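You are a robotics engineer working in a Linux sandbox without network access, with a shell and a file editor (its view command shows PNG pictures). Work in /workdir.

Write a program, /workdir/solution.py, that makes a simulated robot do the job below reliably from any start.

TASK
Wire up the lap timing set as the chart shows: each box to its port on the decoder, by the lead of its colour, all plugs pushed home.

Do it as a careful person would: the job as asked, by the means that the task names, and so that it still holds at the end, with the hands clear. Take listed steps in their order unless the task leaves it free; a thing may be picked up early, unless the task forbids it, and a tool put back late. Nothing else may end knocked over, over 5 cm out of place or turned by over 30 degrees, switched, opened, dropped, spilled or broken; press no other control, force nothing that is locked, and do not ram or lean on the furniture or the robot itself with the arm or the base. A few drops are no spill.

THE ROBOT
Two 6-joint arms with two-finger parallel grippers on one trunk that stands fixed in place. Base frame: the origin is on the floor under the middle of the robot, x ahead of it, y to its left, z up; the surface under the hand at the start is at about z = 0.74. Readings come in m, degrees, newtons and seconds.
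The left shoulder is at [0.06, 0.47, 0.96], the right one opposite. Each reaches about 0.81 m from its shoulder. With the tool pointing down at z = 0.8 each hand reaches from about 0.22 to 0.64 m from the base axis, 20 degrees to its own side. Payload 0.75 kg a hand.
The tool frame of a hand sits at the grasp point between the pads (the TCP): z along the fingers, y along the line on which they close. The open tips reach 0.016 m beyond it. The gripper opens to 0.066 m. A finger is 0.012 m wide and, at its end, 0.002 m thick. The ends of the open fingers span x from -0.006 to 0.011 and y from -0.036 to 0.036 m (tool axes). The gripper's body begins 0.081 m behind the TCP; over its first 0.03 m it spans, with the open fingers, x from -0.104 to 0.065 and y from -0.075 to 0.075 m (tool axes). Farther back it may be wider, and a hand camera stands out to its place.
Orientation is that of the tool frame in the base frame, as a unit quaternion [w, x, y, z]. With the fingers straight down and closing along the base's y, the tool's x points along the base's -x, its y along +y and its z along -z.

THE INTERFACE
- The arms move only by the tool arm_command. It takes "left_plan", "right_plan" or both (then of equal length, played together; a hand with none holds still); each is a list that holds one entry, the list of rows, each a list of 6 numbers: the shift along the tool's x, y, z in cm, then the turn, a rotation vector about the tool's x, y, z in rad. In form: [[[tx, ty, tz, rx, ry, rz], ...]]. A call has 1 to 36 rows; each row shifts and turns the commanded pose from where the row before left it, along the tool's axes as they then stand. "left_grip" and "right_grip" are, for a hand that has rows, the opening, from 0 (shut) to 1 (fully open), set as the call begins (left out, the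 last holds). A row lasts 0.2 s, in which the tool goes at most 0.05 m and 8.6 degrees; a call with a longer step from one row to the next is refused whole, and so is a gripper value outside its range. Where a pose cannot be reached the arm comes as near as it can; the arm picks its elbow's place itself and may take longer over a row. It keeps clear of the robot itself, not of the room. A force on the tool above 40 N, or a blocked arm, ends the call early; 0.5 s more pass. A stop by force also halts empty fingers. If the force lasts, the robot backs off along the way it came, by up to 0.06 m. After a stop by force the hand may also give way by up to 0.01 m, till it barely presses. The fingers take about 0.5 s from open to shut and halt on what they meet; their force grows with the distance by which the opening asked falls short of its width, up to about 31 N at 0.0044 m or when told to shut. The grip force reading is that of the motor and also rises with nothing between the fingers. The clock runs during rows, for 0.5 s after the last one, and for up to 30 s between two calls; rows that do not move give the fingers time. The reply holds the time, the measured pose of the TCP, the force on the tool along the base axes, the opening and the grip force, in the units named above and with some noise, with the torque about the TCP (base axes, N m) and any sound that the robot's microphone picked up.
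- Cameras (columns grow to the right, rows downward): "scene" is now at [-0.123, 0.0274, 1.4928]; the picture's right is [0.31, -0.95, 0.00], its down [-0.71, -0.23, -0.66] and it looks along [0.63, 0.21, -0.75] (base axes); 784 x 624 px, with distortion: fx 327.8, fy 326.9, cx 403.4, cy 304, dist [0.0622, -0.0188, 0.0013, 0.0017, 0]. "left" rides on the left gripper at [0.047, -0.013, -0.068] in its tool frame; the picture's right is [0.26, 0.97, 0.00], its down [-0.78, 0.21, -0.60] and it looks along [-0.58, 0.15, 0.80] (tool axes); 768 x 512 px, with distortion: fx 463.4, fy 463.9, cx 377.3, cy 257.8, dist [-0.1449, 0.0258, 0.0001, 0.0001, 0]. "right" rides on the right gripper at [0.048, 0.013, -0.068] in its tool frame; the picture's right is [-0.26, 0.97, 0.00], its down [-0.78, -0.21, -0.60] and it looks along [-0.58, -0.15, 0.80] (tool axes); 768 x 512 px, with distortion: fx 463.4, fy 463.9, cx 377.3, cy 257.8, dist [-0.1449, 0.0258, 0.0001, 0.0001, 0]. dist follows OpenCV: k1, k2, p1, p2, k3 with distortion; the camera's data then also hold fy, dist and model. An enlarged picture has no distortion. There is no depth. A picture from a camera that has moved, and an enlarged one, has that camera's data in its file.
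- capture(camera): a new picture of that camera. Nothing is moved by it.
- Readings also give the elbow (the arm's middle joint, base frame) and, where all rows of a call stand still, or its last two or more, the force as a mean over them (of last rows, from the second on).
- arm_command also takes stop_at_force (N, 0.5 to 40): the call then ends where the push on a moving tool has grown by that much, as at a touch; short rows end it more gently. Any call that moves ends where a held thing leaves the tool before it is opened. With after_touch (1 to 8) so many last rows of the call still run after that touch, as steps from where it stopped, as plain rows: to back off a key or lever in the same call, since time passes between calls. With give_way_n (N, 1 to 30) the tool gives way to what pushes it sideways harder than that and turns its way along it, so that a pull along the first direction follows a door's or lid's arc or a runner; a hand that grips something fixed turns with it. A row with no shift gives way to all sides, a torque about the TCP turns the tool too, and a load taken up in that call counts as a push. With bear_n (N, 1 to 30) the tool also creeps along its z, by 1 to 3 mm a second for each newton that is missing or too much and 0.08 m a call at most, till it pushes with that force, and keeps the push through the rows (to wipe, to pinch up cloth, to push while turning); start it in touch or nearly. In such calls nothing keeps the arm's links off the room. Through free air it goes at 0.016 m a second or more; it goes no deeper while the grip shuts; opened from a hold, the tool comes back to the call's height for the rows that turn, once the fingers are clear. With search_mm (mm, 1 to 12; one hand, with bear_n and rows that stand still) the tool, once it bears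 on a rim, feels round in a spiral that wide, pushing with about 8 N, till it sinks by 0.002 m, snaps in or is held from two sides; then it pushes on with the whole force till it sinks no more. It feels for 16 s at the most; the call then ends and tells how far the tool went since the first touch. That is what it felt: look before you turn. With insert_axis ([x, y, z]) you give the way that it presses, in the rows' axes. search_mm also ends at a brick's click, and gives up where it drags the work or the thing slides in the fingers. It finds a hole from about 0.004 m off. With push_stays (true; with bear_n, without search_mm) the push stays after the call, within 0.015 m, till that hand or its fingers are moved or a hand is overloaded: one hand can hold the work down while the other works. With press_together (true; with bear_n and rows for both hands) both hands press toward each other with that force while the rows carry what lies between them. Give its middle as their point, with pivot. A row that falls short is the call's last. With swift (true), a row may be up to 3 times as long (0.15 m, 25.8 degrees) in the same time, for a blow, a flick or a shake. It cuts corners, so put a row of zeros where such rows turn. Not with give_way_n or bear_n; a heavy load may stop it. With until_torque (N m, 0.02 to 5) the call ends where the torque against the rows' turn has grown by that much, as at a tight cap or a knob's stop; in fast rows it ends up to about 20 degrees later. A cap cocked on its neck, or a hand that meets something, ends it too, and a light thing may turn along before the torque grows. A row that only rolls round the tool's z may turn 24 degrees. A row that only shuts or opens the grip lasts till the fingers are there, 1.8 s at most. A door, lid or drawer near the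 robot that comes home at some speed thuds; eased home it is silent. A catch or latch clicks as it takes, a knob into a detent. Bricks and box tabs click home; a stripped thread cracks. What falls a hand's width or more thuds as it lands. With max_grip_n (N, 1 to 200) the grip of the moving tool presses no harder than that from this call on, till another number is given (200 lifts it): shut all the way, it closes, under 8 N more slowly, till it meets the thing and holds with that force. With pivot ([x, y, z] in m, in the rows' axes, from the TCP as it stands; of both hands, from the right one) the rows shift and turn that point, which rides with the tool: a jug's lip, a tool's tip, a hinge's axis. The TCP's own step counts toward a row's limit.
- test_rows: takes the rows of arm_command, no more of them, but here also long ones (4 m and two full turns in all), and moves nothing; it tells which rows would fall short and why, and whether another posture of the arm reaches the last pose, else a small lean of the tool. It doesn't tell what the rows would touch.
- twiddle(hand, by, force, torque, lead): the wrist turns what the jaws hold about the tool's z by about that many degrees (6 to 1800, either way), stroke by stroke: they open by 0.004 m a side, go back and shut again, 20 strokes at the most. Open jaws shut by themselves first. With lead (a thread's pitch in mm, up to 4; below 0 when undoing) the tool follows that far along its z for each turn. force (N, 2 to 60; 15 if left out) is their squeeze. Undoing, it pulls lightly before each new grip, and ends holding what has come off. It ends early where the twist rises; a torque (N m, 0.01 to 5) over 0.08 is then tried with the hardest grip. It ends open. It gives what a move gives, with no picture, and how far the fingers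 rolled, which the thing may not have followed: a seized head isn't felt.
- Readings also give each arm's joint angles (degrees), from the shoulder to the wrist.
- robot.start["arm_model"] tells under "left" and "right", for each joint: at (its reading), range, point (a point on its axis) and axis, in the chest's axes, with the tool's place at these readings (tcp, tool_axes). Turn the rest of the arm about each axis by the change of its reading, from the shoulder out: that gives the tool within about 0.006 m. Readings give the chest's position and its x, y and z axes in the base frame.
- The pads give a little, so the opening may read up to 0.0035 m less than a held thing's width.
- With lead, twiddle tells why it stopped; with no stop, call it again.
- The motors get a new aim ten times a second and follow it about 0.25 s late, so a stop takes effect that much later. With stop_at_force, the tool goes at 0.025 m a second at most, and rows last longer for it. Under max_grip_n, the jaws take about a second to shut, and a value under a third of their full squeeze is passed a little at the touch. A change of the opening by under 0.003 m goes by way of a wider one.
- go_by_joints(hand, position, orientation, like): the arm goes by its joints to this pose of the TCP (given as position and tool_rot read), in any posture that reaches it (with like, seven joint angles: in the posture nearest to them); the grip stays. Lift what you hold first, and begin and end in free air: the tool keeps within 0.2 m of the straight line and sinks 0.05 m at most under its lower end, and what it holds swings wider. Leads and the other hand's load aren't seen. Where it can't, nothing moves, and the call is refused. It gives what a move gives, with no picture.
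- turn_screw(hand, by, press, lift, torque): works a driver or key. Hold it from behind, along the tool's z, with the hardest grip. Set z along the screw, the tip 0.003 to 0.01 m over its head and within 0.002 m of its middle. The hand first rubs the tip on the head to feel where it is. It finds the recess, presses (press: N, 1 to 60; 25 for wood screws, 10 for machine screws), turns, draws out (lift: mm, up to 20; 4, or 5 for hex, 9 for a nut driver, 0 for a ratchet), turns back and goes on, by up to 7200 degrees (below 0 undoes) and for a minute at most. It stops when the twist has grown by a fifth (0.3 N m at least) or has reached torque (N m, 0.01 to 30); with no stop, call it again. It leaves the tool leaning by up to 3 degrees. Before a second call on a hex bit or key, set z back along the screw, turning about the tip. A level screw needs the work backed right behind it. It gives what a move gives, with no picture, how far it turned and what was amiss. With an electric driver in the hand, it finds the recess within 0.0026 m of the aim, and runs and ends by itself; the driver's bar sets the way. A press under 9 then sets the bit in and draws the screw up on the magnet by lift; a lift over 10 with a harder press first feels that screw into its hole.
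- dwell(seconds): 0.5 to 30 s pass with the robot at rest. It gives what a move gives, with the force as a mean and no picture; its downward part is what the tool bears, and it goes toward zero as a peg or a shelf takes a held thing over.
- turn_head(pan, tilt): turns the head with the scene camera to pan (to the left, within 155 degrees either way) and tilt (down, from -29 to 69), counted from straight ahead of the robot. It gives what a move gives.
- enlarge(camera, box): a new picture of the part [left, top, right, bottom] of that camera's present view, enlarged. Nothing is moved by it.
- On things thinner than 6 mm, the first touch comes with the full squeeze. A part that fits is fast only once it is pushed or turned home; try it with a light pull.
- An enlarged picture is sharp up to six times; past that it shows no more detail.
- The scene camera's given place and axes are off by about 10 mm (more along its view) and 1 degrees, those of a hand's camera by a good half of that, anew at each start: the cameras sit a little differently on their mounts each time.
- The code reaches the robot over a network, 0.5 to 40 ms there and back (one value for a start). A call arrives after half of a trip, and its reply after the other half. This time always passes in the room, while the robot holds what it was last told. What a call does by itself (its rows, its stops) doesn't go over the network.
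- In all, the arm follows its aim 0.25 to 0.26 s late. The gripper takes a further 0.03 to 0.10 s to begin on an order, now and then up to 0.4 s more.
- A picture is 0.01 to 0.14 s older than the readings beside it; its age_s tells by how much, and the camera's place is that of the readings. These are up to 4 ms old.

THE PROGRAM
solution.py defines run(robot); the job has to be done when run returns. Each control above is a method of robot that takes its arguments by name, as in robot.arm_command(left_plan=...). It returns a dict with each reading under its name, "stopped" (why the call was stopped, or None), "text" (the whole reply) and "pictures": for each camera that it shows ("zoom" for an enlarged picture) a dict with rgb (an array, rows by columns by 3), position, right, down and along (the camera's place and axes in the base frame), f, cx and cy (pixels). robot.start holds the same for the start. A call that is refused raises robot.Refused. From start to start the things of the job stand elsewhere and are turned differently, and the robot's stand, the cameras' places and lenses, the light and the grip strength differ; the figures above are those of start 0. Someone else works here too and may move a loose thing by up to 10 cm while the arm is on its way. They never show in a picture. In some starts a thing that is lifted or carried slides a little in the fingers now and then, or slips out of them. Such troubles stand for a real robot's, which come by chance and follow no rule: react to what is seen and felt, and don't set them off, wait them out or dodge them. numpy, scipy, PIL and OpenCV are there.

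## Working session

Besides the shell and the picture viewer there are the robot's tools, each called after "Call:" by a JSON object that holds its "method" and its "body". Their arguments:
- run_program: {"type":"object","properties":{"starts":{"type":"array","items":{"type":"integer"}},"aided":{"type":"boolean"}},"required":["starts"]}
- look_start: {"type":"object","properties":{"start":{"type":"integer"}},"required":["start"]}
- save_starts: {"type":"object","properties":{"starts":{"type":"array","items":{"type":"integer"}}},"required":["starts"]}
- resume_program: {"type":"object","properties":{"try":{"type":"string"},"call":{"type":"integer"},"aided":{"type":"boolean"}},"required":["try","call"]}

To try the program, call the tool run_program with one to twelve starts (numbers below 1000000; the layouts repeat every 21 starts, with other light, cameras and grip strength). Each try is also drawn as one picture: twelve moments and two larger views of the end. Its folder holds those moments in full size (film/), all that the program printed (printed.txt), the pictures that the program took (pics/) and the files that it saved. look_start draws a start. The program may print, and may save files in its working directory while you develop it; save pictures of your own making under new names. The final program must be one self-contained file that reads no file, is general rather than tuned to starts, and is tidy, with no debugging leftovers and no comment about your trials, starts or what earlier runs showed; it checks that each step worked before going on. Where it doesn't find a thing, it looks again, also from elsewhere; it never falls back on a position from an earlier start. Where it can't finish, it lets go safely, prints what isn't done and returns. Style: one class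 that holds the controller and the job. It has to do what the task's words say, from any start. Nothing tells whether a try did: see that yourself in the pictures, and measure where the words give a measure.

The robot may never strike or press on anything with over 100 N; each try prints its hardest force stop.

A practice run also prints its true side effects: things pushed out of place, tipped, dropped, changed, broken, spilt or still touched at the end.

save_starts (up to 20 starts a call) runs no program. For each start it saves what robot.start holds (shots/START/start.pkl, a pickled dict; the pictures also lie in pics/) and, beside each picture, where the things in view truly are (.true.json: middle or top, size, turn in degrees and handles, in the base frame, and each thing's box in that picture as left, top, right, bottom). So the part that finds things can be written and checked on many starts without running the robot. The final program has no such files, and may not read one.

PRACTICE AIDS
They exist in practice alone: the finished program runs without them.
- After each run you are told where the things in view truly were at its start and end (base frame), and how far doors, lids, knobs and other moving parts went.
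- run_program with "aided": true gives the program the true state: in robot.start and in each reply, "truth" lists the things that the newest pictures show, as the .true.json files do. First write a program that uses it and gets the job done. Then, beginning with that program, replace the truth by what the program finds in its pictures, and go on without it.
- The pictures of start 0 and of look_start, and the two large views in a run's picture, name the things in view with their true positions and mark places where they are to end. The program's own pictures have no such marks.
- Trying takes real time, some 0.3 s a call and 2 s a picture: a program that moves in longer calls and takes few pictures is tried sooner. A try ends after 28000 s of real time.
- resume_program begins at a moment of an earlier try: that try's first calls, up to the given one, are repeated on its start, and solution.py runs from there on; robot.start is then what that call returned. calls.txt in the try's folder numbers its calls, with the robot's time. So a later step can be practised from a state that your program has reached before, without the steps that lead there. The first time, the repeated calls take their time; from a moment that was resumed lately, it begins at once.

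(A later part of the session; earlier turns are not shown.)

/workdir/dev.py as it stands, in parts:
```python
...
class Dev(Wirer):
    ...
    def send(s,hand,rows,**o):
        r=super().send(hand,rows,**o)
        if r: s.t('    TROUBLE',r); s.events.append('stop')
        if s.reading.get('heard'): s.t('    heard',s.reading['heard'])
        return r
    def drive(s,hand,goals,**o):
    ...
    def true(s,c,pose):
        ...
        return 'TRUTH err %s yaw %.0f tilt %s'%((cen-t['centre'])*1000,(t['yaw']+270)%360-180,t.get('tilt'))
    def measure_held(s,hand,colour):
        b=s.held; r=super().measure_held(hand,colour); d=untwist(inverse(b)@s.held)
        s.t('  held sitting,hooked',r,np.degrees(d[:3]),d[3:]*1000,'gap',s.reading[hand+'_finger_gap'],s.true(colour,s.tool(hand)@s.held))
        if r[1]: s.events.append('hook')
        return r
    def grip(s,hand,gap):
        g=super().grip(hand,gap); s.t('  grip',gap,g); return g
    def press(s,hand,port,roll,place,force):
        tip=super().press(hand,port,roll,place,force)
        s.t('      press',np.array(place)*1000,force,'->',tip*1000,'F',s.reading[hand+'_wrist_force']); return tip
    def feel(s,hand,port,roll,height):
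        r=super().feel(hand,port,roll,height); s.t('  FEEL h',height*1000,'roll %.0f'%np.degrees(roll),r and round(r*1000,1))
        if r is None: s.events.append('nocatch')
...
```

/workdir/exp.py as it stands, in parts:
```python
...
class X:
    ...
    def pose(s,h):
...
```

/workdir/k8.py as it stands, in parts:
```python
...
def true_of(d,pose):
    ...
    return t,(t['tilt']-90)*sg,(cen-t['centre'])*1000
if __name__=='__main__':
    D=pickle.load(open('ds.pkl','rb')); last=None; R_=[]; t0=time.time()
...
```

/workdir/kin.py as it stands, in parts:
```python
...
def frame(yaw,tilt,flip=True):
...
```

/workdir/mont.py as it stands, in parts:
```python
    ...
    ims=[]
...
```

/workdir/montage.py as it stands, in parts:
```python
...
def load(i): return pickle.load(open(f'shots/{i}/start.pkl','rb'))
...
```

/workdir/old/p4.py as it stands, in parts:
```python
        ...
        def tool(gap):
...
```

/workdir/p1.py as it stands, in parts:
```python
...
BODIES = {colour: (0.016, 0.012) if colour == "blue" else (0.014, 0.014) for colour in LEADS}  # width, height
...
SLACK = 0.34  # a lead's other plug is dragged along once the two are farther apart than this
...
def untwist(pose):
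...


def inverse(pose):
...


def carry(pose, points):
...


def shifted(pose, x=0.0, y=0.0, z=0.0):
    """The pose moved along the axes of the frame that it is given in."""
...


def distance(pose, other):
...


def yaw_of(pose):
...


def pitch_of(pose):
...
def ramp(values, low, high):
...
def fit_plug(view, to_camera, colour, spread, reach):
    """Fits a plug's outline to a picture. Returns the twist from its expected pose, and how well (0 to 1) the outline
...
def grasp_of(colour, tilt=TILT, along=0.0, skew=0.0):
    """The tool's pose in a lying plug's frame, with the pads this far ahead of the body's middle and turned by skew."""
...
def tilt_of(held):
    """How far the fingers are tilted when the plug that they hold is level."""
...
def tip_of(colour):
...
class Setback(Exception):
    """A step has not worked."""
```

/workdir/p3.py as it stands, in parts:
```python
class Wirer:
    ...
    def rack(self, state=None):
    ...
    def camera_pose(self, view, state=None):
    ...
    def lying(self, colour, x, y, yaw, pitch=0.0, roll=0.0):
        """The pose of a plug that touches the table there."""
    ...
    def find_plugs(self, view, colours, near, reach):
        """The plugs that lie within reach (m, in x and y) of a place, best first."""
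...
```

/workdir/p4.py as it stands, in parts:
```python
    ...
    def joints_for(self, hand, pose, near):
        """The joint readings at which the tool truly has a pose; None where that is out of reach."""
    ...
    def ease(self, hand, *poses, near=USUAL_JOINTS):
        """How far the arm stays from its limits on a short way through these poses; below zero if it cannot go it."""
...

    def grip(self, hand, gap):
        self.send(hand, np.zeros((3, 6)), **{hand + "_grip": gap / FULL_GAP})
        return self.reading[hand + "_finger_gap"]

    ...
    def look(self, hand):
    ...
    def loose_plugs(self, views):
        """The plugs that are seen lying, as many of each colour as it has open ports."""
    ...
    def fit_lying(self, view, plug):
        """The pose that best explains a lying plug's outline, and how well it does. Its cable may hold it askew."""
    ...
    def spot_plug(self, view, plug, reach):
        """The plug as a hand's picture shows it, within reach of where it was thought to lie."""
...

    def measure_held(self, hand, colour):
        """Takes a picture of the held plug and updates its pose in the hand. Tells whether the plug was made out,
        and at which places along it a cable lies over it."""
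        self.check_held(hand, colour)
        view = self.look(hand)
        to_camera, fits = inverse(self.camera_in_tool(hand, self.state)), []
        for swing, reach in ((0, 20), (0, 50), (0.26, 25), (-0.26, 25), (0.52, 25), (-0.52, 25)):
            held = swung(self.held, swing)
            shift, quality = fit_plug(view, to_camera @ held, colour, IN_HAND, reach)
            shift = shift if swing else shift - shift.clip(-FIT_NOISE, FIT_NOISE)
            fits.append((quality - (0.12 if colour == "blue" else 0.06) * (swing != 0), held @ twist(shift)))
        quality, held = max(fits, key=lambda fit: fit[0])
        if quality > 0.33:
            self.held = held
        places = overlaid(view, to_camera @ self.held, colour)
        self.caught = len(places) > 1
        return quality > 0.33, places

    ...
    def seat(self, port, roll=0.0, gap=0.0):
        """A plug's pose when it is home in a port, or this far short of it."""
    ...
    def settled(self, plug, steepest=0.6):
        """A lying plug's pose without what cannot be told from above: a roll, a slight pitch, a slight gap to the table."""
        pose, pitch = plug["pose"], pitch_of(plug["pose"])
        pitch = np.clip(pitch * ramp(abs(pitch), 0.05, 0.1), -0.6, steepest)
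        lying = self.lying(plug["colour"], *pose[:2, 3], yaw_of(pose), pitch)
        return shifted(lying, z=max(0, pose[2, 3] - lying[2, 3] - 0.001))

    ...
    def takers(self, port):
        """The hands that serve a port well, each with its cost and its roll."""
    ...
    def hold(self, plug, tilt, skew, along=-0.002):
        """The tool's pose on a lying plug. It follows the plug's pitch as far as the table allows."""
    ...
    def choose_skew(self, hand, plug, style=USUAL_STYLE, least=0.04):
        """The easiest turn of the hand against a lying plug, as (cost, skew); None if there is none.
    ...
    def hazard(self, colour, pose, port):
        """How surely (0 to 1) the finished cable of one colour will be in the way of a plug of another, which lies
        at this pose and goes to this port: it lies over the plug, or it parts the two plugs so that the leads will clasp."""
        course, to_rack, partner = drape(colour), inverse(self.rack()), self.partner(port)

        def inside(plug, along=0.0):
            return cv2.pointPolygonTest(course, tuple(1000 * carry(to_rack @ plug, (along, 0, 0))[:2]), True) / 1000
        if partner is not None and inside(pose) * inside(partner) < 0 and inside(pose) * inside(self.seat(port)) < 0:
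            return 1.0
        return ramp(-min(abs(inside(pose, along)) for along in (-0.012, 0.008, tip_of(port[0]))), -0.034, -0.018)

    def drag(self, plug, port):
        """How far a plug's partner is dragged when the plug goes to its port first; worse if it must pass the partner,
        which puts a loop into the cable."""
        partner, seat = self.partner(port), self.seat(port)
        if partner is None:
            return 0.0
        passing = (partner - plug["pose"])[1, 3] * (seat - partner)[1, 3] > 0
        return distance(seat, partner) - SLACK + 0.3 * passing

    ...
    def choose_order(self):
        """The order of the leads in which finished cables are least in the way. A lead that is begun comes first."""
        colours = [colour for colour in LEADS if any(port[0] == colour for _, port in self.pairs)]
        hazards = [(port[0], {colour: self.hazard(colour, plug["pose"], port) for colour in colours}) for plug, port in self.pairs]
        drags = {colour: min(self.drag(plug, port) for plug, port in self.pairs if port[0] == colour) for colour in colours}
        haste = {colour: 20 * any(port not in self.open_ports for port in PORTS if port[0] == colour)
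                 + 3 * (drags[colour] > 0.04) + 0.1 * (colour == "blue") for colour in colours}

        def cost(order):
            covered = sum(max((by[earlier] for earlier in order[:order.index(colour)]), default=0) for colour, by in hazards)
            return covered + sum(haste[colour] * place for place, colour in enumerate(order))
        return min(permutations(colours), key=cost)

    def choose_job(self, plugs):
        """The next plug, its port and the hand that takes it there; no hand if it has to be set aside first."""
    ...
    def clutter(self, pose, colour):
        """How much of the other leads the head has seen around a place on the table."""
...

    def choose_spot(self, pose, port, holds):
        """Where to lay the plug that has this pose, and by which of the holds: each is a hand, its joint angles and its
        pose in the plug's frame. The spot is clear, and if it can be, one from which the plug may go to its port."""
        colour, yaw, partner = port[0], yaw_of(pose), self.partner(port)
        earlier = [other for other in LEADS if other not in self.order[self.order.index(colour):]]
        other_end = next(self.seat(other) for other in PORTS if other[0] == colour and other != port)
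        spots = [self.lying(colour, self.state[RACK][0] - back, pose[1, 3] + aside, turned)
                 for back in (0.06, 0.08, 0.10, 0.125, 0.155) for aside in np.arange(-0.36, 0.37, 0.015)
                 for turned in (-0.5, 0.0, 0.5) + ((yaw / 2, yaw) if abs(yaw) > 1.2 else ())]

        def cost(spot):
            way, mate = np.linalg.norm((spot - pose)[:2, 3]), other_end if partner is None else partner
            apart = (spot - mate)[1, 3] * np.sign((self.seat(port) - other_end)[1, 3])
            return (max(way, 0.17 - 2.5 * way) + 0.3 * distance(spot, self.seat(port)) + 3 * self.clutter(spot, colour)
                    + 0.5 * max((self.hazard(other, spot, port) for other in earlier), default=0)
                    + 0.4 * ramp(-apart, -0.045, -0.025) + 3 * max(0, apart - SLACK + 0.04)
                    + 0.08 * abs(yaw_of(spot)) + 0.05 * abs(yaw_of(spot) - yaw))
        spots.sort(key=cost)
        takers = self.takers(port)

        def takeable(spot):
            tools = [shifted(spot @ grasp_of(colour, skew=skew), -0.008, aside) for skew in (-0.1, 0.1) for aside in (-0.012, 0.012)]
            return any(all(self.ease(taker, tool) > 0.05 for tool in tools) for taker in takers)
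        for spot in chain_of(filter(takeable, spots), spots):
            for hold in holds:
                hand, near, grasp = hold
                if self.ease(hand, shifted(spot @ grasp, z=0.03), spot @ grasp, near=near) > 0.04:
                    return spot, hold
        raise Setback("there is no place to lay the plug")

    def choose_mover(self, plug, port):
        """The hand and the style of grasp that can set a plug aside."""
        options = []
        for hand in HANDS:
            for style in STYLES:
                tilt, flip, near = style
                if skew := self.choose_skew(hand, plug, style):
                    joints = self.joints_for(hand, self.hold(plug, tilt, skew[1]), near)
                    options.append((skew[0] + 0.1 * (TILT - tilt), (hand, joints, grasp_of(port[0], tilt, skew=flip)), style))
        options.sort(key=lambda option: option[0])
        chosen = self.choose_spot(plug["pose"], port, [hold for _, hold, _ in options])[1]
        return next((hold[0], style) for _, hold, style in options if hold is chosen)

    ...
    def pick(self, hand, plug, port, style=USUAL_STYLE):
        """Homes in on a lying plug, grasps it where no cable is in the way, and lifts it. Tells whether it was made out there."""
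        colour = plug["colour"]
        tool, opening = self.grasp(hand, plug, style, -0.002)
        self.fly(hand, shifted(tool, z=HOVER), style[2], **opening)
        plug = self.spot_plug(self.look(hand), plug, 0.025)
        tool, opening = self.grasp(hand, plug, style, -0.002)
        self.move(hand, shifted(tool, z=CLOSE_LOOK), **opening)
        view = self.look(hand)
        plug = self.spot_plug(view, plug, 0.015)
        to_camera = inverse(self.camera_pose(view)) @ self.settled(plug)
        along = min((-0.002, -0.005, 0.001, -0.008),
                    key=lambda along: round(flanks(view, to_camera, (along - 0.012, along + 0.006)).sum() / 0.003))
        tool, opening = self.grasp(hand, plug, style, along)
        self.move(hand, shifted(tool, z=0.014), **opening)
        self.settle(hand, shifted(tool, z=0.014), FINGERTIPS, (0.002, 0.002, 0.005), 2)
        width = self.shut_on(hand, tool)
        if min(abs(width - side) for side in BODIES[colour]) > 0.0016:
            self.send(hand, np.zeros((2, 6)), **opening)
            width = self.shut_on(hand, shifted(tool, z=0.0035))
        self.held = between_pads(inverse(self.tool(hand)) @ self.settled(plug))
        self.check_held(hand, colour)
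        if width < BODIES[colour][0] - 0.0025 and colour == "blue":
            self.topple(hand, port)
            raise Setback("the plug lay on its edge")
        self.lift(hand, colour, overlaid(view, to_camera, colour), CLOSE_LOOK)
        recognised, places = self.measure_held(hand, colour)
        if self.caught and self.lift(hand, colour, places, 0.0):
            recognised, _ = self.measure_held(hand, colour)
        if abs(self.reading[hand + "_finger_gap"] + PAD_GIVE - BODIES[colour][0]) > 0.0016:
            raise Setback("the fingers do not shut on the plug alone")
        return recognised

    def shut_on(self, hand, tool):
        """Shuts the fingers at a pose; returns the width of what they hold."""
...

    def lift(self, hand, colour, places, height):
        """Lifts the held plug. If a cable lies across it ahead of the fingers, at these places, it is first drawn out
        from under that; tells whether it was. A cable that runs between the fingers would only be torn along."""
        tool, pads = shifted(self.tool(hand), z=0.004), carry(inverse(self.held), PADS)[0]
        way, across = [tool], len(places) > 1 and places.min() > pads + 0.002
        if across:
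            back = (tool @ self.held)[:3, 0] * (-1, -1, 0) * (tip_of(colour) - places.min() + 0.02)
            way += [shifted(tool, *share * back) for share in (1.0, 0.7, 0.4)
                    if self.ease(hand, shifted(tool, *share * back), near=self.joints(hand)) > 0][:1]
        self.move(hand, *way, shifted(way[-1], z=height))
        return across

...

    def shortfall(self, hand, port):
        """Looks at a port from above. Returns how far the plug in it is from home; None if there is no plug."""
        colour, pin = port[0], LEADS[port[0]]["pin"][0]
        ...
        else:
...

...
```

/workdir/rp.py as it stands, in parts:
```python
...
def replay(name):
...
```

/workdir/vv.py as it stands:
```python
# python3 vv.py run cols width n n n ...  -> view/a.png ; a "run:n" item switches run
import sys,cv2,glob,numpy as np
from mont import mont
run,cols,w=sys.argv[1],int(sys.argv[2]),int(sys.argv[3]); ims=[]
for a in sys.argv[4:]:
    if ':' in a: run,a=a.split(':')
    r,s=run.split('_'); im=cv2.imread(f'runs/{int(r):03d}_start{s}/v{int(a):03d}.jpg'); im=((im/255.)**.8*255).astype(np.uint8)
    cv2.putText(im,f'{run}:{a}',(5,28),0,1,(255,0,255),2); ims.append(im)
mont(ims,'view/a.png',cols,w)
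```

```bash
cd /workdir && python3 - <<'E'
s=open('p4.py').read()
s=s.replace('''        passing = (partner - plug["pose"])[1, 3] * (seat - partner)[1, 3] > 0
        return distance(seat, partner) - SLACK + 0.3 * passing''','''        passing = np.sign((partner - plug["pose"])[1, 3]) * (seat - partner)[1, 3] > -0.03
        return distance(seat, partner) - SLACK + 0.5 * passing''')
s=s.replace('''            width = self.shut_on(hand, shifted(tool, z=0.0035))
''','''            width = self.shut_on(hand, shifted(tool, z=0.0035))
        if width > BODIES[colour][0] + 0.006:
            raise Setback("the fingers shut on something else")
''')
s=s.replace('''BODIES[colour][0]) > 0.0016:
            raise Setback("the fingers do not shut on the plug alone")''','''BODIES[colour][0]) > 0.0016:
            self.caught = True
            raise Setback("the fingers do not hold the plug alone")''')
open('p4.py','w').write(s)
s=open('dev.py').read()
a=s.index("    def measure_held("); b=s.index("    def grip(")
s=s[:a]+'''    def measure_held(s,hand,colour):
        b=s.held; r=super().measure_held(hand,colour); d=untwist(inverse(b)@s.held)
        s.t('  held',bool(r[0]),np.round(r[1][[0,-1]]*1000) if len(r[1]) else '',np.degrees(d[1:3]),d[3:]*1000,'tilt %.0f pitch %.0f'%(np.degrees(tilt_of(s.held)),np.degrees(pitch_of(s.tool(hand)@s.held))),'gap',s.reading[hand+'_finger_gap'],s.true(colour,s.tool(hand)@s.held))
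        if s.caught: s.events.append('hook')
        return r
    def choose_order(s):
        o=super().choose_order(); s.t('ORDER',''.join(c[0] for c in o),' '.join('%s%s:%.1f'%(p[0][0],p[1][0],s.hazard(o[0],g['pose'],p)) for g,p in s.pairs if p[0]!=o[0] and s.hazard(o[0],g['pose'],p)>0)); return o
    def withdraw(s,*a):
        r=super().withdraw(*a)
        if not r: s.t('  STUCK'); s.events.append('stuck')
        return r
'''+s[b:]
a=s.index("    def lift("); b=s.index("    def shortfall(")
s=s[:a]+'''    def lift(s,hand,colour,places,height):
        r=super().lift(hand,colour,places,height)
        if len(places)>1: s.t('  COVERED',np.round(places[[0,-1]]*1000),r); s.events.append('across' if r else 'along')
        return r
'''+s[b:]
s=s.replace("if s.reading.get('heard'): s.t('    heard',s.reading['heard'])","if s.reading.get('heard'): s.t('    heard',s.reading['heard'])\n        if 'pop' in s.reading.get('heard',''): s.events.append('POP')")
open('dev.py','w').write(s)
E
cat > k16.py <<'E'
from k8 import *
from multiprocessing import Pool
D=[d for d in pickle.load(open('ds.pkl','rb')) if d['kind']=='table']
def job(name):
    w,V=replay(name); out=[]
    for d in D:
        if d['name']!=name: continue
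        v=V(d['n'],True); c=d['colour']; pr=w.lying(c,*d['prior']); t0=time.time()
        F=w.find_plugs(v,[c],pr[:3,3],(.025,.025))
        if not F: out.append((name,d['n'],c,None)); continue
        P,q=w.fit_lying(v,F[0]); S=w.settled(dict(colour=c,pose=P))
        t,tp,e=true_of(d,S) if d['truth'] else (dict(yaw=0),99,np.zeros(3))
        out.append((name,d['n'],c,tp,np.degrees(pitch_of(S)),q,np.degrees(np.arcsin(P[2,1])),*e,(np.degrees(yaw_of(S))-t['yaw'])%180-90,time.time()-t0))
    return out
if __name__=='__main__':
    with Pool(2) as p: R_=sum(p.map(job,sorted({d['name'] for d in D})),[])
    for c in 'yrbgw':
        A=np.array([r[3:] for r in R_ if r[2][0]==c and r[3] is not None and abs(r[3])<4 and r[5]>.5]); print(c,len(A),'pitch err>2:',(abs(A[:,1]-A[:,0])>2.5).sum(),'z',np.percentile(A[:,6],[3,50,97]),'t',A[:,-1].mean())
    for r in R_:
        if r[3] is None: print(*r)
        elif abs(r[4]-r[3])>4 or r[5]<.5: print(*r[:3],'true %d est %d q %.2f roll %d e %d %d %d yaw %d'%r[3:-1])
E
time python3 k16.py
```

```text
y 42 pitch err>2: 2 z [-1.9  -0.67  1.56] t 0.09282957372211274
r 44 pitch err>2: 2 z [-1.4  -0.42  1.69] t 0.08629162203181874
b 61 pitch err>2: 7 z [-2.52 -0.64  1.73] t 0.08284087650111464
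g 45 pitch err>2: 1 z [-1.52 -0.73  1.82] t 0.08400094244215224
w 38 pitch err>2: 0 z [-1.45 -0.46  1.97] t 0.08437753351111162
16_0 214 blue true 0 est 0 q 0.00 roll 0 e 12 0 0 yaw -41
16_0 324 blue true 0 est -16 q 0.36 roll -9 e 12 -2 3 yaw -7
16_0 326 blue true 0 est 0 q 0.00 roll 0 e 13 0 0 yaw -37
16_1 432 white None
16_1 568 blue true 0 est 6 q 0.40 roll -11 e -7 2 -23 yaw -1
16_1 570 blue true -2 est 0 q 0.00 roll 0 e -11 0 -39 yaw -80
16_1 855 green None
16_1 923 green None
18_3 556 blue true 0 est -4 q 0.56 roll -13 e -1 1 -1 yaw 0
18_3 585 blue true 0 est -7 q 0.61 roll -14 e -1 1 0 yaw 0
18_3 594 blue true 0 est -6 q 0.57 roll -7 e -1 2 0 yaw 1
18_3 642 blue true 0 est -4 q 0.60 roll -1 e 0 1 1 yaw 0
18_4 380 blue true 0 est -6 q 0.77 roll 0 e 0 -3 0 yaw 0
18_4 532 green true 0 est -34 q 0.55 roll 1 e -2 -2 7 yaw 5
18_4 690 green true -6 est 0 q 0.91 roll 0 e 0 -2 -1 yaw -1
18_5 240 white true -7 est -11 q 0.73 roll 0 e 1 0 0 yaw -2
18_5 429 blue true -33 est -26 q 0.52 roll -10 e 0 1 -4 yaw -22
18_5 464 blue true -15 est -13 q 0.45 roll -34 e 1 1 -3 yaw -11
18_5 473 blue true -15 est -12 q 0.44 roll -32 e 1 1 -3 yaw -11
18_5 482 blue true -15 est -13 q 0.48 roll -32 e 1 1 -3 yaw -11
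18_5 484 blue true -10 est -9 q 0.49 roll -27 e 1 0 -3 yaw -4
18_5 495 blue true -18 est -16 q 0.48 roll -21 e 0 1 -2 yaw -7
18_5 497 blue true -9 est -5 q 0.49 roll -20 e 2 2 -2 yaw -3
18_6 46 green true 0 est 0 q 0.49 roll -4 e 0 -1 0 yaw 0
18_7 48 blue true 0 est -6 q 0.65 roll 1 e 0 -1 0 yaw 0
18_8 401 white true -23 est -34 q 0.46 roll 1 e 6 -3 3 yaw 5
18_8 446 white true -19 est -24 q 0.68 roll 2 e 4 -3 0 yaw 0
18_8 506 blue true 9 est 0 q 0.53 roll 86 e 2 -2 -4 yaw 89
18_8 515 blue true 9 est 0 q 0.63 roll 86 e 3 -2 -3 yaw 89
18_8 517 blue true -9 est -3 q 0.58 roll 84 e 3 -2 -3 yaw -89
18_8 526 blue true 9 est 0 q 0.61 roll 86 e 3 -2 -4 yaw 89
18_8 535 blue true -9 est -2 q 0.53 roll 84 e 3 -2 -3 yaw -89
18_8 537 blue true -9 est -2 q 0.52 roll 85 e 3 -2 -3 yaw -89
18_8 546 blue true 9 est 0 q 0.74 roll 87 e 3 -2 -4 yaw 89
18_8 555 blue true -9 est 0 q 0.63 roll 85 e 3 -3 -4 yaw -89
18_8 564 blue true -9 est 0 q 0.60 roll 87 e 2 -2 -4 yaw -89
18_8 573 blue true 9 est 0 q 0.65 roll 86 e 3 -2 -3 yaw 89
18_8 575 blue true -9 est -3 q 0.62 roll 84 e 3 -3 -3 yaw -89
18_8 584 blue true -9 est 0 q 0.65 roll 86 e 3 -3 -4 yaw -89
18_8 586 blue true -9 est 0 q 0.58 roll 86 e 3 -3 -4 yaw -89
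18_8 595 blue true -9 est 0 q 0.55 roll 86 e 3 -3 -4 yaw -89
18_9 407 white true -7 est -2 q 0.88 roll -1 e 6 8 0 yaw 11
real	0m55.734s
user	1m33.893s
sys	0m0.635s
```

```bash
cd /workdir && cat > k17.py <<'E'
from k8 import *
from multiprocessing import Pool
D=[d for d in pickle.load(open('ds.pkl','rb')) if d['kind']=='table' and d['truth']]
def job(name):
    w,V=replay(name); out=[]
    for d in D:
        if d['name']!=name: continue
        v=V(d['n'],True); c=d['colour']; pr=w.lying(c,*d['prior']); t0=time.time()
        F=w.find_plugs(v,[c],pr[:3,3],(.025,.025))
        if not F: continue
        P,q=w.fit_lying(v,F[0]); q+=.15*abs(pitch_of(P))
        s,q0=fit_plug(v,inverse(w.camera_pose(v))@F[0]['pose'],c,(.001,.001,.15,.005,.005,.002),14)
        t,tp,e=true_of(d,P)
        out.append((name,d['n'],c,tp,np.degrees(pitch_of(P)),q,q0,w.camera_pose(v)[2,3]<.89))
    return out
if __name__=='__main__':
    with Pool(2) as p: R_=sum(p.map(job,sorted({d['name'] for d in D})),[])
    print('LEVEL'); print(*['%s%d:%d(%.2f/%.2f)'%(r[2][0],r[7],r[4],r[5],r[6]) for r in R_ if abs(r[3])<2 and abs(r[4])>3.3])
    print('PITCHED'); print(*['%s%d:%d>%d(%.2f/%.2f)'%(r[2][0],r[7],r[3],r[4],r[5],r[6]) for r in R_ if abs(r[3])>=4 and r[2]!='blue'])
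E
python3 k17.py; python3 vv.py 16_0 4 400 214 324 326 18_4:532
```

```text
LEVEL
r0:-3(0.69/0.66) b0:-16(0.41/0.21) g1:3(0.66/0.62) b0:6(0.41/0.21) b0:3(0.91/0.80) r0:-4(0.80/0.75) r1:-3(0.79/0.76) r1:4(0.75/0.69) g1:4(0.80/0.63) b0:-4(0.68/0.52) b0:-5(0.57/0.46) b0:-7(0.63/0.37) b0:-6(0.58/0.49) b1:-5(0.62/0.48) b0:3(0.68/0.56) b0:-6(0.79/0.78) w0:-3(0.75/0.68) g0:-37(0.64/0.49) g1:4(0.64/0.67) w1:3(0.82/0.80) g1:3(0.74/0.70) b0:-6(0.67/0.54) g1:3(0.79/0.69) r1:-3(0.56/0.55) r0:-3(0.85/0.83)
PITCHED
g0:-6>-2(0.91/0.86) g1:-6>-6(0.77/0.63) g0:-7>-6(0.66/0.62) g1:-7>-6(0.73/0.53) w0:-7>-11(0.76/0.66) w1:-7>-10(0.73/0.53) w0:-4>2(0.76/0.79) w1:-4>-7(0.71/0.57) w0:-15>-12(0.73/0.56) w1:-15>-15(0.65/0.41) w0:-23>-46(0.58/0.39) w1:-23>-23(0.64/0.36) w0:-19>-24(0.74/0.53) w1:-19>-20(0.71/0.39) y0:-7>-5(0.74/0.66) y1:-7>-6(0.76/0.51) w0:-17>-16(0.71/0.51) w1:-17>-17(0.72/0.43) w0:-7>-4(0.89/0.72) w1:-7>-6(0.76/0.61)
```

View /workdir/view/a.png

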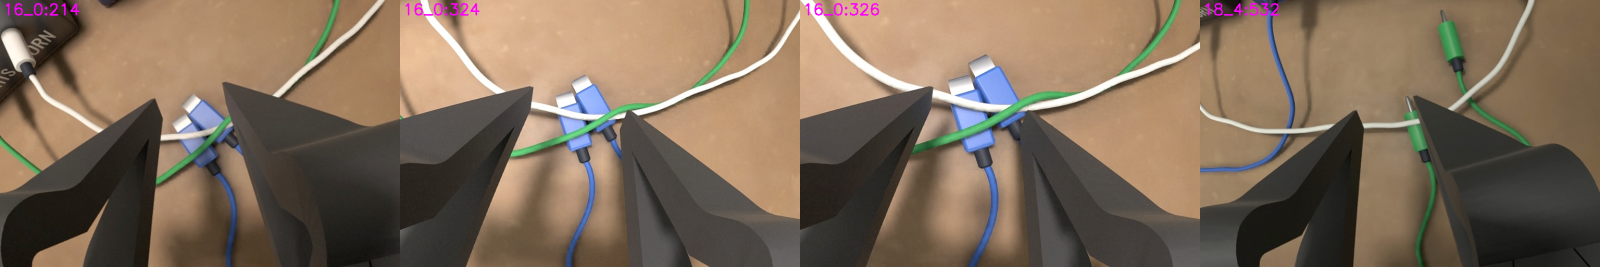

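```bash
cd /workdir && python3 - <<'E'
s=open('p4.py').read()
s=s.replace("ramp(abs(pitch), 0.05, 0.1)","ramp(abs(pitch), 0.07, 0.105)")
s=s.replace('''        plug = self.spot_plug(self.look(hand), plug, 0.025)
''','''        seen = self.spot_plug(self.look(hand), plug, 0.025)["pose"]
        plug = dict(plug, pose=self.lying(colour, *seen[:2, 3], yaw_of(seen)))
''')
open('p4.py','w').write(s)
E
cat > k18.py <<'E'
# planner dry run on first surveys: shifts teleport the plug, jobs remove it
from rp import *
import sys
for name,n in (('18_2',44),('18_3',46),('18_4',44),('18_5',44),('18_6',44),('18_7',46),('18_8',42),('18_9',42)):
    w,V=replay(name); w.overview=[]
    for k,m in ((n-2,0),(n-1,.36),(n,-.36)):
        v=V(k); v['middle']=(.38,w.state[1]+m); w.overview.append(v)
    P=w.loose_plugs(w.overview); out=[]; t0=time.time(); rel=lambda T:'(%d,%d,%d)'%(*(carry(inverse(w.rack()),T[:3,3])[:2]*(-1000,1000)),np.degrees(yaw_of(T)))
    for step in range(22):
        j=w.choose_job(P)
        if not j: break
        plug,port,hand=j
        if hand:
            out.append(port[0][0]+port[1][0]+hand[0].upper()+'%d'%np.degrees(w.takers(port)[hand][1])); w.open_ports.remove(port); P=[p for p in P if p is not plug]
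        else:
            w.setbacks[port]+=1; h,st=w.choose_mover(plug,port); g=grasp_of(port[0],st[0],skew=st[1]); q=w.joints_for(h,w.hold(plug,st[0],w.choose_skew(h,plug,st)[1]),st[2])
            spot=w.choose_spot(plug['pose'],port,[(h,q,g)])[0]; out.append(port[0][0]+port[1][0]+'S'+h[0]+rel(plug['pose'])+'>'+rel(spot)); plug['pose']=spot
    print(name,'%.0fs'%(time.time()-t0),*out)
E
time python3 k18.py
```

```text
18_2 7s gbSr(111,-396,15)>(126,-441,28) wbSl(62,-34,12)>(125,-18,0) gdR29 gbR0 bdSr(96,-163,28)>(125,-12,0) wbR0 wdR20 bbR0 bdL0 rbSl(59,367,-19)>(59,307,0) ydL0 ybL10 rbL0 rdL0
18_3 5s bbSr(110,-193,-28)>(59,-193,0) gbSr(63,-420,-8)>(59,-360,0) bdSl(78,-138,-24)>(60,41,0) wbR0 wdR0 bdL0 bbR0 ydL0 ybL10 rdL0 rbL0 gdR20 gbR0
18_4 12s bbSr(138,-148,4)>(79,-178,0) gbSr(121,-376,12)>(59,-361,0) gdSr(140,-315,15)>(79,-300,0) wbR0 wdL-29 bdL0 bbR0 rbSl(105,326,-8)>(60,311,0) rdSl(122,262,-12)>(80,233,0) ydL0 ybL10 rdL0 rbL0 gdR29 gbR0
18_5 8s bbSr(130,-205,-31)>(79,-205,0) bdSr(97,-150,-28)>(79,-60,0) gbSr(157,-361,19)>(154,-421,28) bdSr(79,-60,0)>(59,-150,0) gdR0 gbR0 wbR10 wdR0 bbR0 bdR0 ydL-20 ybL0 rdL-29 rbL0
18_6 2s bdSl(65,-77,-4)>(59,-2,0) wbR0 wdL-29 gbR0 gdR29 bbR0 bdL0 rdL0 rbL0 ydL0 ybL10
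18_7 6s bdSr(91,-116,19)>(79,-56,0) gdSr(54,-364,-31)>(59,-64,0) gbSr(90,-416,-36)>(79,-341,-28) wbR10 wdR0 bbR0 bdR0 rdL-29 rbL0 ydL-20 ybL0 gbR0 gdR0
18_8 4s bdSr(81,-118,24)>(79,-58,0) wbR-10 wdR0 bbR0 bdR0 ybSl(123,206,8)>(80,191,0) rdL-10 rbL0 ydL0 ybL0 gbR0 gdR0
18_9 6s bdR0 bbR0 ydL0 ybL0 rdL0 rbL0 gbSr(63,-388,15)>(67,-328,0) wdSr(75,-46,-8)>(62,-91,0) gbR0 gdR10 wbR-10 wdR0
real	0m55.361s
user	0m55.542s
sys	0m0.196s
```

```bash
cd /workdir && python3 - <<'E'
s=open('p4.py').read()
s=s.replace('''+ 3 * (drags[colour] > 0.04) + 0.1''','''+ 30 * max(0, drags[colour] - 0.02) + 0.1''')
s=s.replace('''+ 0.4 * ramp(-apart, -0.045, -0.025) + 3 * max(0, apart - SLACK + 0.04)''','''+ 0.4 * ramp(-apart, -0.045, -0.025) + 3 * max(0, apart + 0.04 - SLACK, distance(spot, other_end) - SLACK)''')
open('p4.py','w').write(s)
E
time python3 k18.py
```

```text
18_2 8s gbSr(111,-396,15)>(156,-396,-28) gdSr(134,-337,19)>(60,-67,0) bdSr(96,-163,28)>(125,-12,0) wbR0 wdR20 bbR0 bdL0 rbSl(59,367,-19)>(59,307,0) ydL0 ybL10 rbL0 rdL0 gbR0 gdR29
18_3 6s bbSr(110,-193,-28)>(59,-193,0) gbSr(63,-420,-8)>(59,-360,0) bdSl(78,-138,-24)>(60,41,0) wbR0 wdR0 bdL0 bbR0 ydL0 ybL10 rdL0 rbL0 gdR20 gbR0
18_4 12s bbSr(138,-148,4)>(79,-178,0) gbSr(121,-376,12)>(59,-361,0) gdSr(140,-315,15)>(79,-300,0) wbR0 wdL-29 bdL0 bbR0 rbSl(105,326,-8)>(60,311,0) rdSl(122,262,-12)>(80,233,0) ydL0 ybL10 rdL0 rbL0 gdR29 gbR0
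18_5 9s bbSr(130,-205,-31)>(79,-205,0) bdSr(97,-150,-28)>(79,-60,0) gbSr(157,-361,19)>(59,-361,28) gdSr(185,-305,24)>(79,-275,0) wbR10 wdR0 bbR0 bdR0 ydL-20 ybL0 rdL-29 rbL0 gbR0 gdR0
18_6 3s bdSl(65,-77,-4)>(59,-2,0) wbR0 wdL-29 gbR0 gdR29 bbR0 bdL0 rdL0 rbL0 ydL0 ybL10
18_7 8s bdSr(91,-116,19)>(100,18,0) gdSr(54,-364,-31)>(59,-64,0) gbSr(90,-416,-36)>(79,-341,-28) wbR10 wdR0 bbR0 bdR0 rdL-29 rbL0 ydL-20 ybL0 gbR0 gdR0
18_8 6s bdSr(81,-118,24)>(79,-58,0) wbR-10 wdR0 ybSl(123,206,8)>(80,191,0) rdL-10 rbL0 bbR0 bdR0 ydL0 ybL0 gbR0 gdR0
18_9 5s bdR0 bbR0 gbSr(63,-388,15)>(67,-328,0) wdSr(75,-46,-8)>(62,-91,0) gbR0 gdR10 ydL0 ybL0 rdL0 rbL0 wbR-10 wdR0
real	1m2.426s
user	1m2.549s
sys	0m0.260s
```

```bash
cd /workdir && python3 - <<'E'
s=open('p4.py').read()
a=s.index("        if partner is not None and inside(pose)"); b=s.index("    def drag(")
s=s[:a]+'''
        def cover(plug):
            return ramp(-min(abs(inside(plug, along)) for along in (-0.012, 0.008, tip_of(port[0]))), -0.034, -0.018)
        parted = partner is not None and cover(partner) < 0.5 and inside(pose) * inside(partner) < 0
        return max(cover(pose), 0.8 * (parted and inside(pose) * inside(self.seat(port)) < 0))

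'''+s[b:]
open('p4.py','w').write(s)
E
time python3 k18.py
```

```text
18_2 11s gbSr(111,-396,15)>(156,-396,-28) gdSr(134,-337,19)>(60,-67,0) bdSr(96,-163,28)>(125,-12,0) wbR0 wdR20 bbR0 bdL0 rbSl(59,367,-19)>(59,307,0) ydL0 ybL10 rbL0 rdL0 gbR0 gdR29
18_3 7s bbSr(110,-193,-28)>(59,-193,0) gbSr(63,-420,-8)>(59,-360,0) bdSl(78,-138,-24)>(60,41,0) wbR0 wdR0 bdL0 bbR0 ydL0 ybL10 rdL0 rbL0 gdR20 gbR0
18_4 13s bbSr(138,-148,4)>(79,-178,0) gbSr(121,-376,12)>(59,-361,0) gdSr(140,-315,15)>(79,-300,0) wbR0 wdL-29 bdL0 bbR0 rbSl(105,326,-8)>(60,311,0) rdSl(122,262,-12)>(80,233,0) ydL0 ybL10 rdL0 rbL0 gdR29 gbR0
18_5 10s bbSr(130,-205,-31)>(79,-205,0) bdSr(97,-150,-28)>(79,-60,0) gbSr(157,-361,19)>(59,-361,28) gdSr(185,-305,24)>(79,-275,0) wbR10 wdR0 bbR0 bdR0 ydL-20 ybL0 rdL-29 rbL0 gbR0 gdR0
18_6 2s bdSl(65,-77,-4)>(59,-2,0) wbR0 wdL-29 gbR0 gdR29 bbR0 bdL0 rdL0 rbL0 ydL0 ybL10
18_7 7s bdSr(91,-116,19)>(100,18,0) gbSr(90,-416,-36)>(58,-446,-28) gdSr(54,-364,-31)>(59,-289,0) gdSr(59,-289,0)>(59,-64,0) wbR10 wdR0 bbR0 bdR0 rdL-29 rbL0 ydL-20 ybL0 gbR0 gdR0
18_8 6s bdSr(81,-118,24)>(79,-58,0) wbR-10 wdR0 ybSl(123,206,8)>(80,191,0) rdL-10 rbL0 bbR0 bdR0 ydL0 ybL0 gbR0 gdR0
18_9 6s bdR0 bbR0 gbSr(63,-388,15)>(67,-328,0) wdSr(75,-46,-8)>(62,-91,0) gbR0 gdR10 ydL0 ybL0 rdL0 rbL0 wbR-10 wdR0
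real	1m7.910s
user	1m8.027s
sys	0m0.280s
```

```bash
cd /workdir && python3 - <<'E'
s=open('p4.py').read()
s=s.replace('''        return max(cover(pose), 0.8 * (parted and inside(pose) * inside(self.seat(port)) < 0))''','''        return max(cover(pose), (0.8 if parted else 0.2) * (inside(pose) * inside(self.seat(port)) < 0))''')
s=s.replace('''                    + 0.4 * ramp(-apart, -0.045, -0.025) + 3 * max''','''                    + 0.4 * ramp(-apart, -0.03, -0.015) + 0.4 * ramp(-distance(spot, mate), -0.05, -0.035)
                    + 3 * max''')
open('p4.py','w').write(s)
E
time python3 k18.py
```

```text
18_2 12s gbSr(111,-396,15)>(60,-366,0) gdSr(134,-337,19)>(80,-292,0) bdSr(96,-163,28)>(125,-12,0) wbR0 wdR20 gdR29 gbR0 bbR0 bdL0 rbSl(59,367,-19)>(59,262,0) ydL0 ybL10 rdL0 rbL0
18_3 7s bbSr(110,-193,-28)>(59,-193,0) gbSr(63,-420,-8)>(79,-315,0) bdSl(78,-138,-24)>(60,41,0) wbR0 wdR0 gdR20 gbR0 bdL0 bbR0 ydL0 ybL10 rdL0 rbL0
18_4 13s bbSr(138,-148,4)>(79,-178,0) gbSr(121,-376,12)>(59,-361,0) gdSr(140,-315,15)>(79,-300,0) wbR0 wdL-29 bdL0 bbR0 rbSl(105,326,-8)>(60,296,0) rdSl(122,262,-12)>(80,233,0) ydL0 ybL10 rdL0 rbL0 gdR29 gbR0
18_5 9s bbSr(130,-205,-31)>(79,-205,0) bdSr(97,-150,-28)>(79,-60,0) gbSr(157,-361,19)>(59,-346,28) gdSr(185,-305,24)>(79,-275,0) wbR10 wdR0 bbR0 bdR0 ydL-20 ybL0 rdL-29 rbL0 gbR0 gdR0
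18_6 2s bdSl(65,-77,-4)>(59,-2,0) wbR0 wdL-29 gbR0 gdR29 bbR0 bdL0 rdL0 rbL0 ydL0 ybL10
18_7 5s bdSr(91,-116,19)>(100,18,0) gbSr(90,-416,-36)>(58,-446,-28) gdSr(54,-364,-31)>(153,-409,28) wbR10 wdR0 gdR0 gbR0 bbR0 bdR0 rdL-29 rbL0 ydL-20 ybL0
18_8 5s bdSr(81,-118,24)>(79,-58,0) wbR-10 wdR0 ybSl(123,206,8)>(60,281,0) rdL-10 rbL0 bbR0 bdR0 ydL0 ybL0 gbR0 gdR0
18_9 7s bdR0 bbR0 gbSr(63,-388,15)>(108,-372,-28) gbSr(108,-372,-28)>(89,-418,-28) wdSr(75,-46,-8)>(63,-151,0) gdR10 gbR0 ydL0 ybL0 rdL0 rbL0 wdR0 wbR-10
real	1m6.282s
user	1m6.370s
sys	0m0.300s
```

```bash
cd /workdir && python3 - <<'E'
s=open('p4.py').read()
a=s.index("    def choose_spot("); b=s.index("    def choose_mover(")
s=s[:a]+'''    def spot_cost(self, spot, pose, port):
        """How bad a spot is for the plug that now has this pose and is meant for this port."""
        colour, partner, yaw = port[0], self.partner(port), yaw_of(spot)
        other_end = next(self.seat(other) for other in PORTS if other[0] == colour and other != port)
        mate = other_end if partner is None else partner
        way = np.linalg.norm((spot - pose)[:2, 3])
        apart = (spot - mate)[1, 3] * np.sign((self.seat(port) - other_end)[1, 3])
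        earlier = [other for other in LEADS if other not in self.order[self.order.index(colour):]]
        crossed = sum((plug["pose"] - pose)[1, 3] * (spot - plug["pose"])[1, 3] > 0 for plug, other in self.pairs if other[0] in earlier)
        return (max(way, 0.17 - 2.5 * way) + 0.3 * distance(spot, self.seat(port)) + 0.08 * abs(yaw) + 0.05 * abs(yaw - yaw_of(pose))
                + 3 * self.clutter(spot, colour) + 0.3 * crossed
                + 0.5 * max((self.hazard(other, spot, port) for other in earlier), default=0)
                + 0.4 * ramp(-apart, -0.03, -0.015) + 0.4 * ramp(-distance(spot, mate), -0.05, -0.035)
                + 3 * max(0, apart + 0.04 - SLACK, distance(spot, other_end) - SLACK))

    def choose_spot(self, pose, port, holds):
        """Where to lay the plug that has this pose, and by which of the holds: each is a hand, its joint angles and its
        pose in the plug's frame. The spot is clear, and if it can be, one from which the plug may go to its port."""
        colour, yaw, takers = port[0], yaw_of(pose), self.takers(port)
        spots = [self.lying(colour, self.state[RACK][0] - back, pose[1, 3] + aside, turned)
                 for back in (0.06, 0.08, 0.10, 0.125, 0.155) for aside in np.arange(-0.36, 0.37, 0.015)
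                 for turned in (-0.5, 0.0, 0.5) + ((yaw / 2, yaw) if abs(yaw) > 1.2 else ())]
        ranked = sorted(((self.spot_cost(spot, pose, port), spot) for spot in spots), key=lambda entry: entry[0])
        bearable = np.inf if colour == self.order[0] else ranked[0][0] + 0.12

        def takeable(spot):
            tools = [shifted(spot @ grasp_of(colour, skew=skew), -0.008, aside) for skew in (-0.1, 0.1) for aside in (-0.012, 0.012)]
            return any(all(self.ease(taker, tool) > 0.05 for tool in tools) for taker in takers)
        for _, spot in chain_of((entry for entry in ranked if entry[0] < bearable and takeable(entry[1])), ranked):
            for hold in holds:
                hand, near, grasp = hold
                if self.ease(hand, shifted(spot @ grasp, z=0.03), spot @ grasp, near=near) > 0.04:
                    return spot, hold
        raise Setback("there is no place to lay the plug")

'''+s[b:]
open('p4.py','w').write(s)
E
time python3 k18.py
```

```text
18_2 9s gbSr(111,-396,15)>(60,-366,0) gdSr(134,-337,19)>(80,-292,0) bdSr(96,-163,28)>(155,-42,0) wbR0 wdR20 gdR29 gbR0 bbR0 bdL0 rbSl(59,367,-19)>(59,262,0) ydL0 ybL10 rdL0 rbL0
18_3 7s bbSr(110,-193,-28)>(59,-193,0) gbSr(63,-420,-8)>(79,-315,0) bdSr(78,-138,-24)>(154,-63,0) wbR0 wdR0 bdSl(154,-63,0)>(100,41,0) gdR20 gbR0 bbR0 bdL0 ydL0 ybL10 rdL0 rbL0
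18_4 12s bbSr(138,-148,4)>(79,-178,0) gbSr(121,-376,12)>(59,-361,0) gdSr(140,-315,15)>(79,-300,0) wbR0 wdL-29 bdL0 bbR0 rbSl(105,326,-8)>(60,296,0) rdSl(122,262,-12)>(80,233,0) ydL0 ybL10 rdL0 rbL0 gdR29 gbR0
18_5 12s bbSr(130,-205,-31)>(79,-205,0) bdSr(97,-150,-28)>(79,-60,0) gbSr(157,-361,19)>(59,-346,28) gdSr(185,-305,24)>(79,-275,0) wbR10 wdR0 bbR0 bdR0 ydL-20 ybL0 rdL-29 rbL0 gbR0 gdR0
18_6 3s bdSl(65,-77,-4)>(59,-17,0) wbR0 wdL-29 gbR0 gdR29 bbR0 bdL0 rdL0 rbL0 ydL0 ybL10
18_7 6s bdSr(91,-116,19)>(154,-11,0) gbSr(90,-416,-36)>(58,-446,-28) gdSr(54,-364,-31)>(153,-394,-28) wbR10 wdR0 gdR0 gbR0 bbR0 bdR0 rdL-29 rbL0 ydL-20 ybL0
18_8 5s bdSr(81,-118,24)>(79,-58,0) wbR-10 wdR0 ybSl(123,206,8)>(60,281,0) rdL-10 rbL0 bbR0 bdR0 ydL0 ybL0 gbR0 gdR0
18_9 8s bdR0 bbR0 gbSr(63,-388,15)>(108,-372,-28) gbSr(108,-372,-28)>(89,-418,-28) wdSr(75,-46,-8)>(63,-151,0) gdR10 gbR0 ydL0 ybL0 rdL0 rbL0 wdR0 wbR-10
real	1m6.773s
user	1m6.929s
sys	0m0.208s
```

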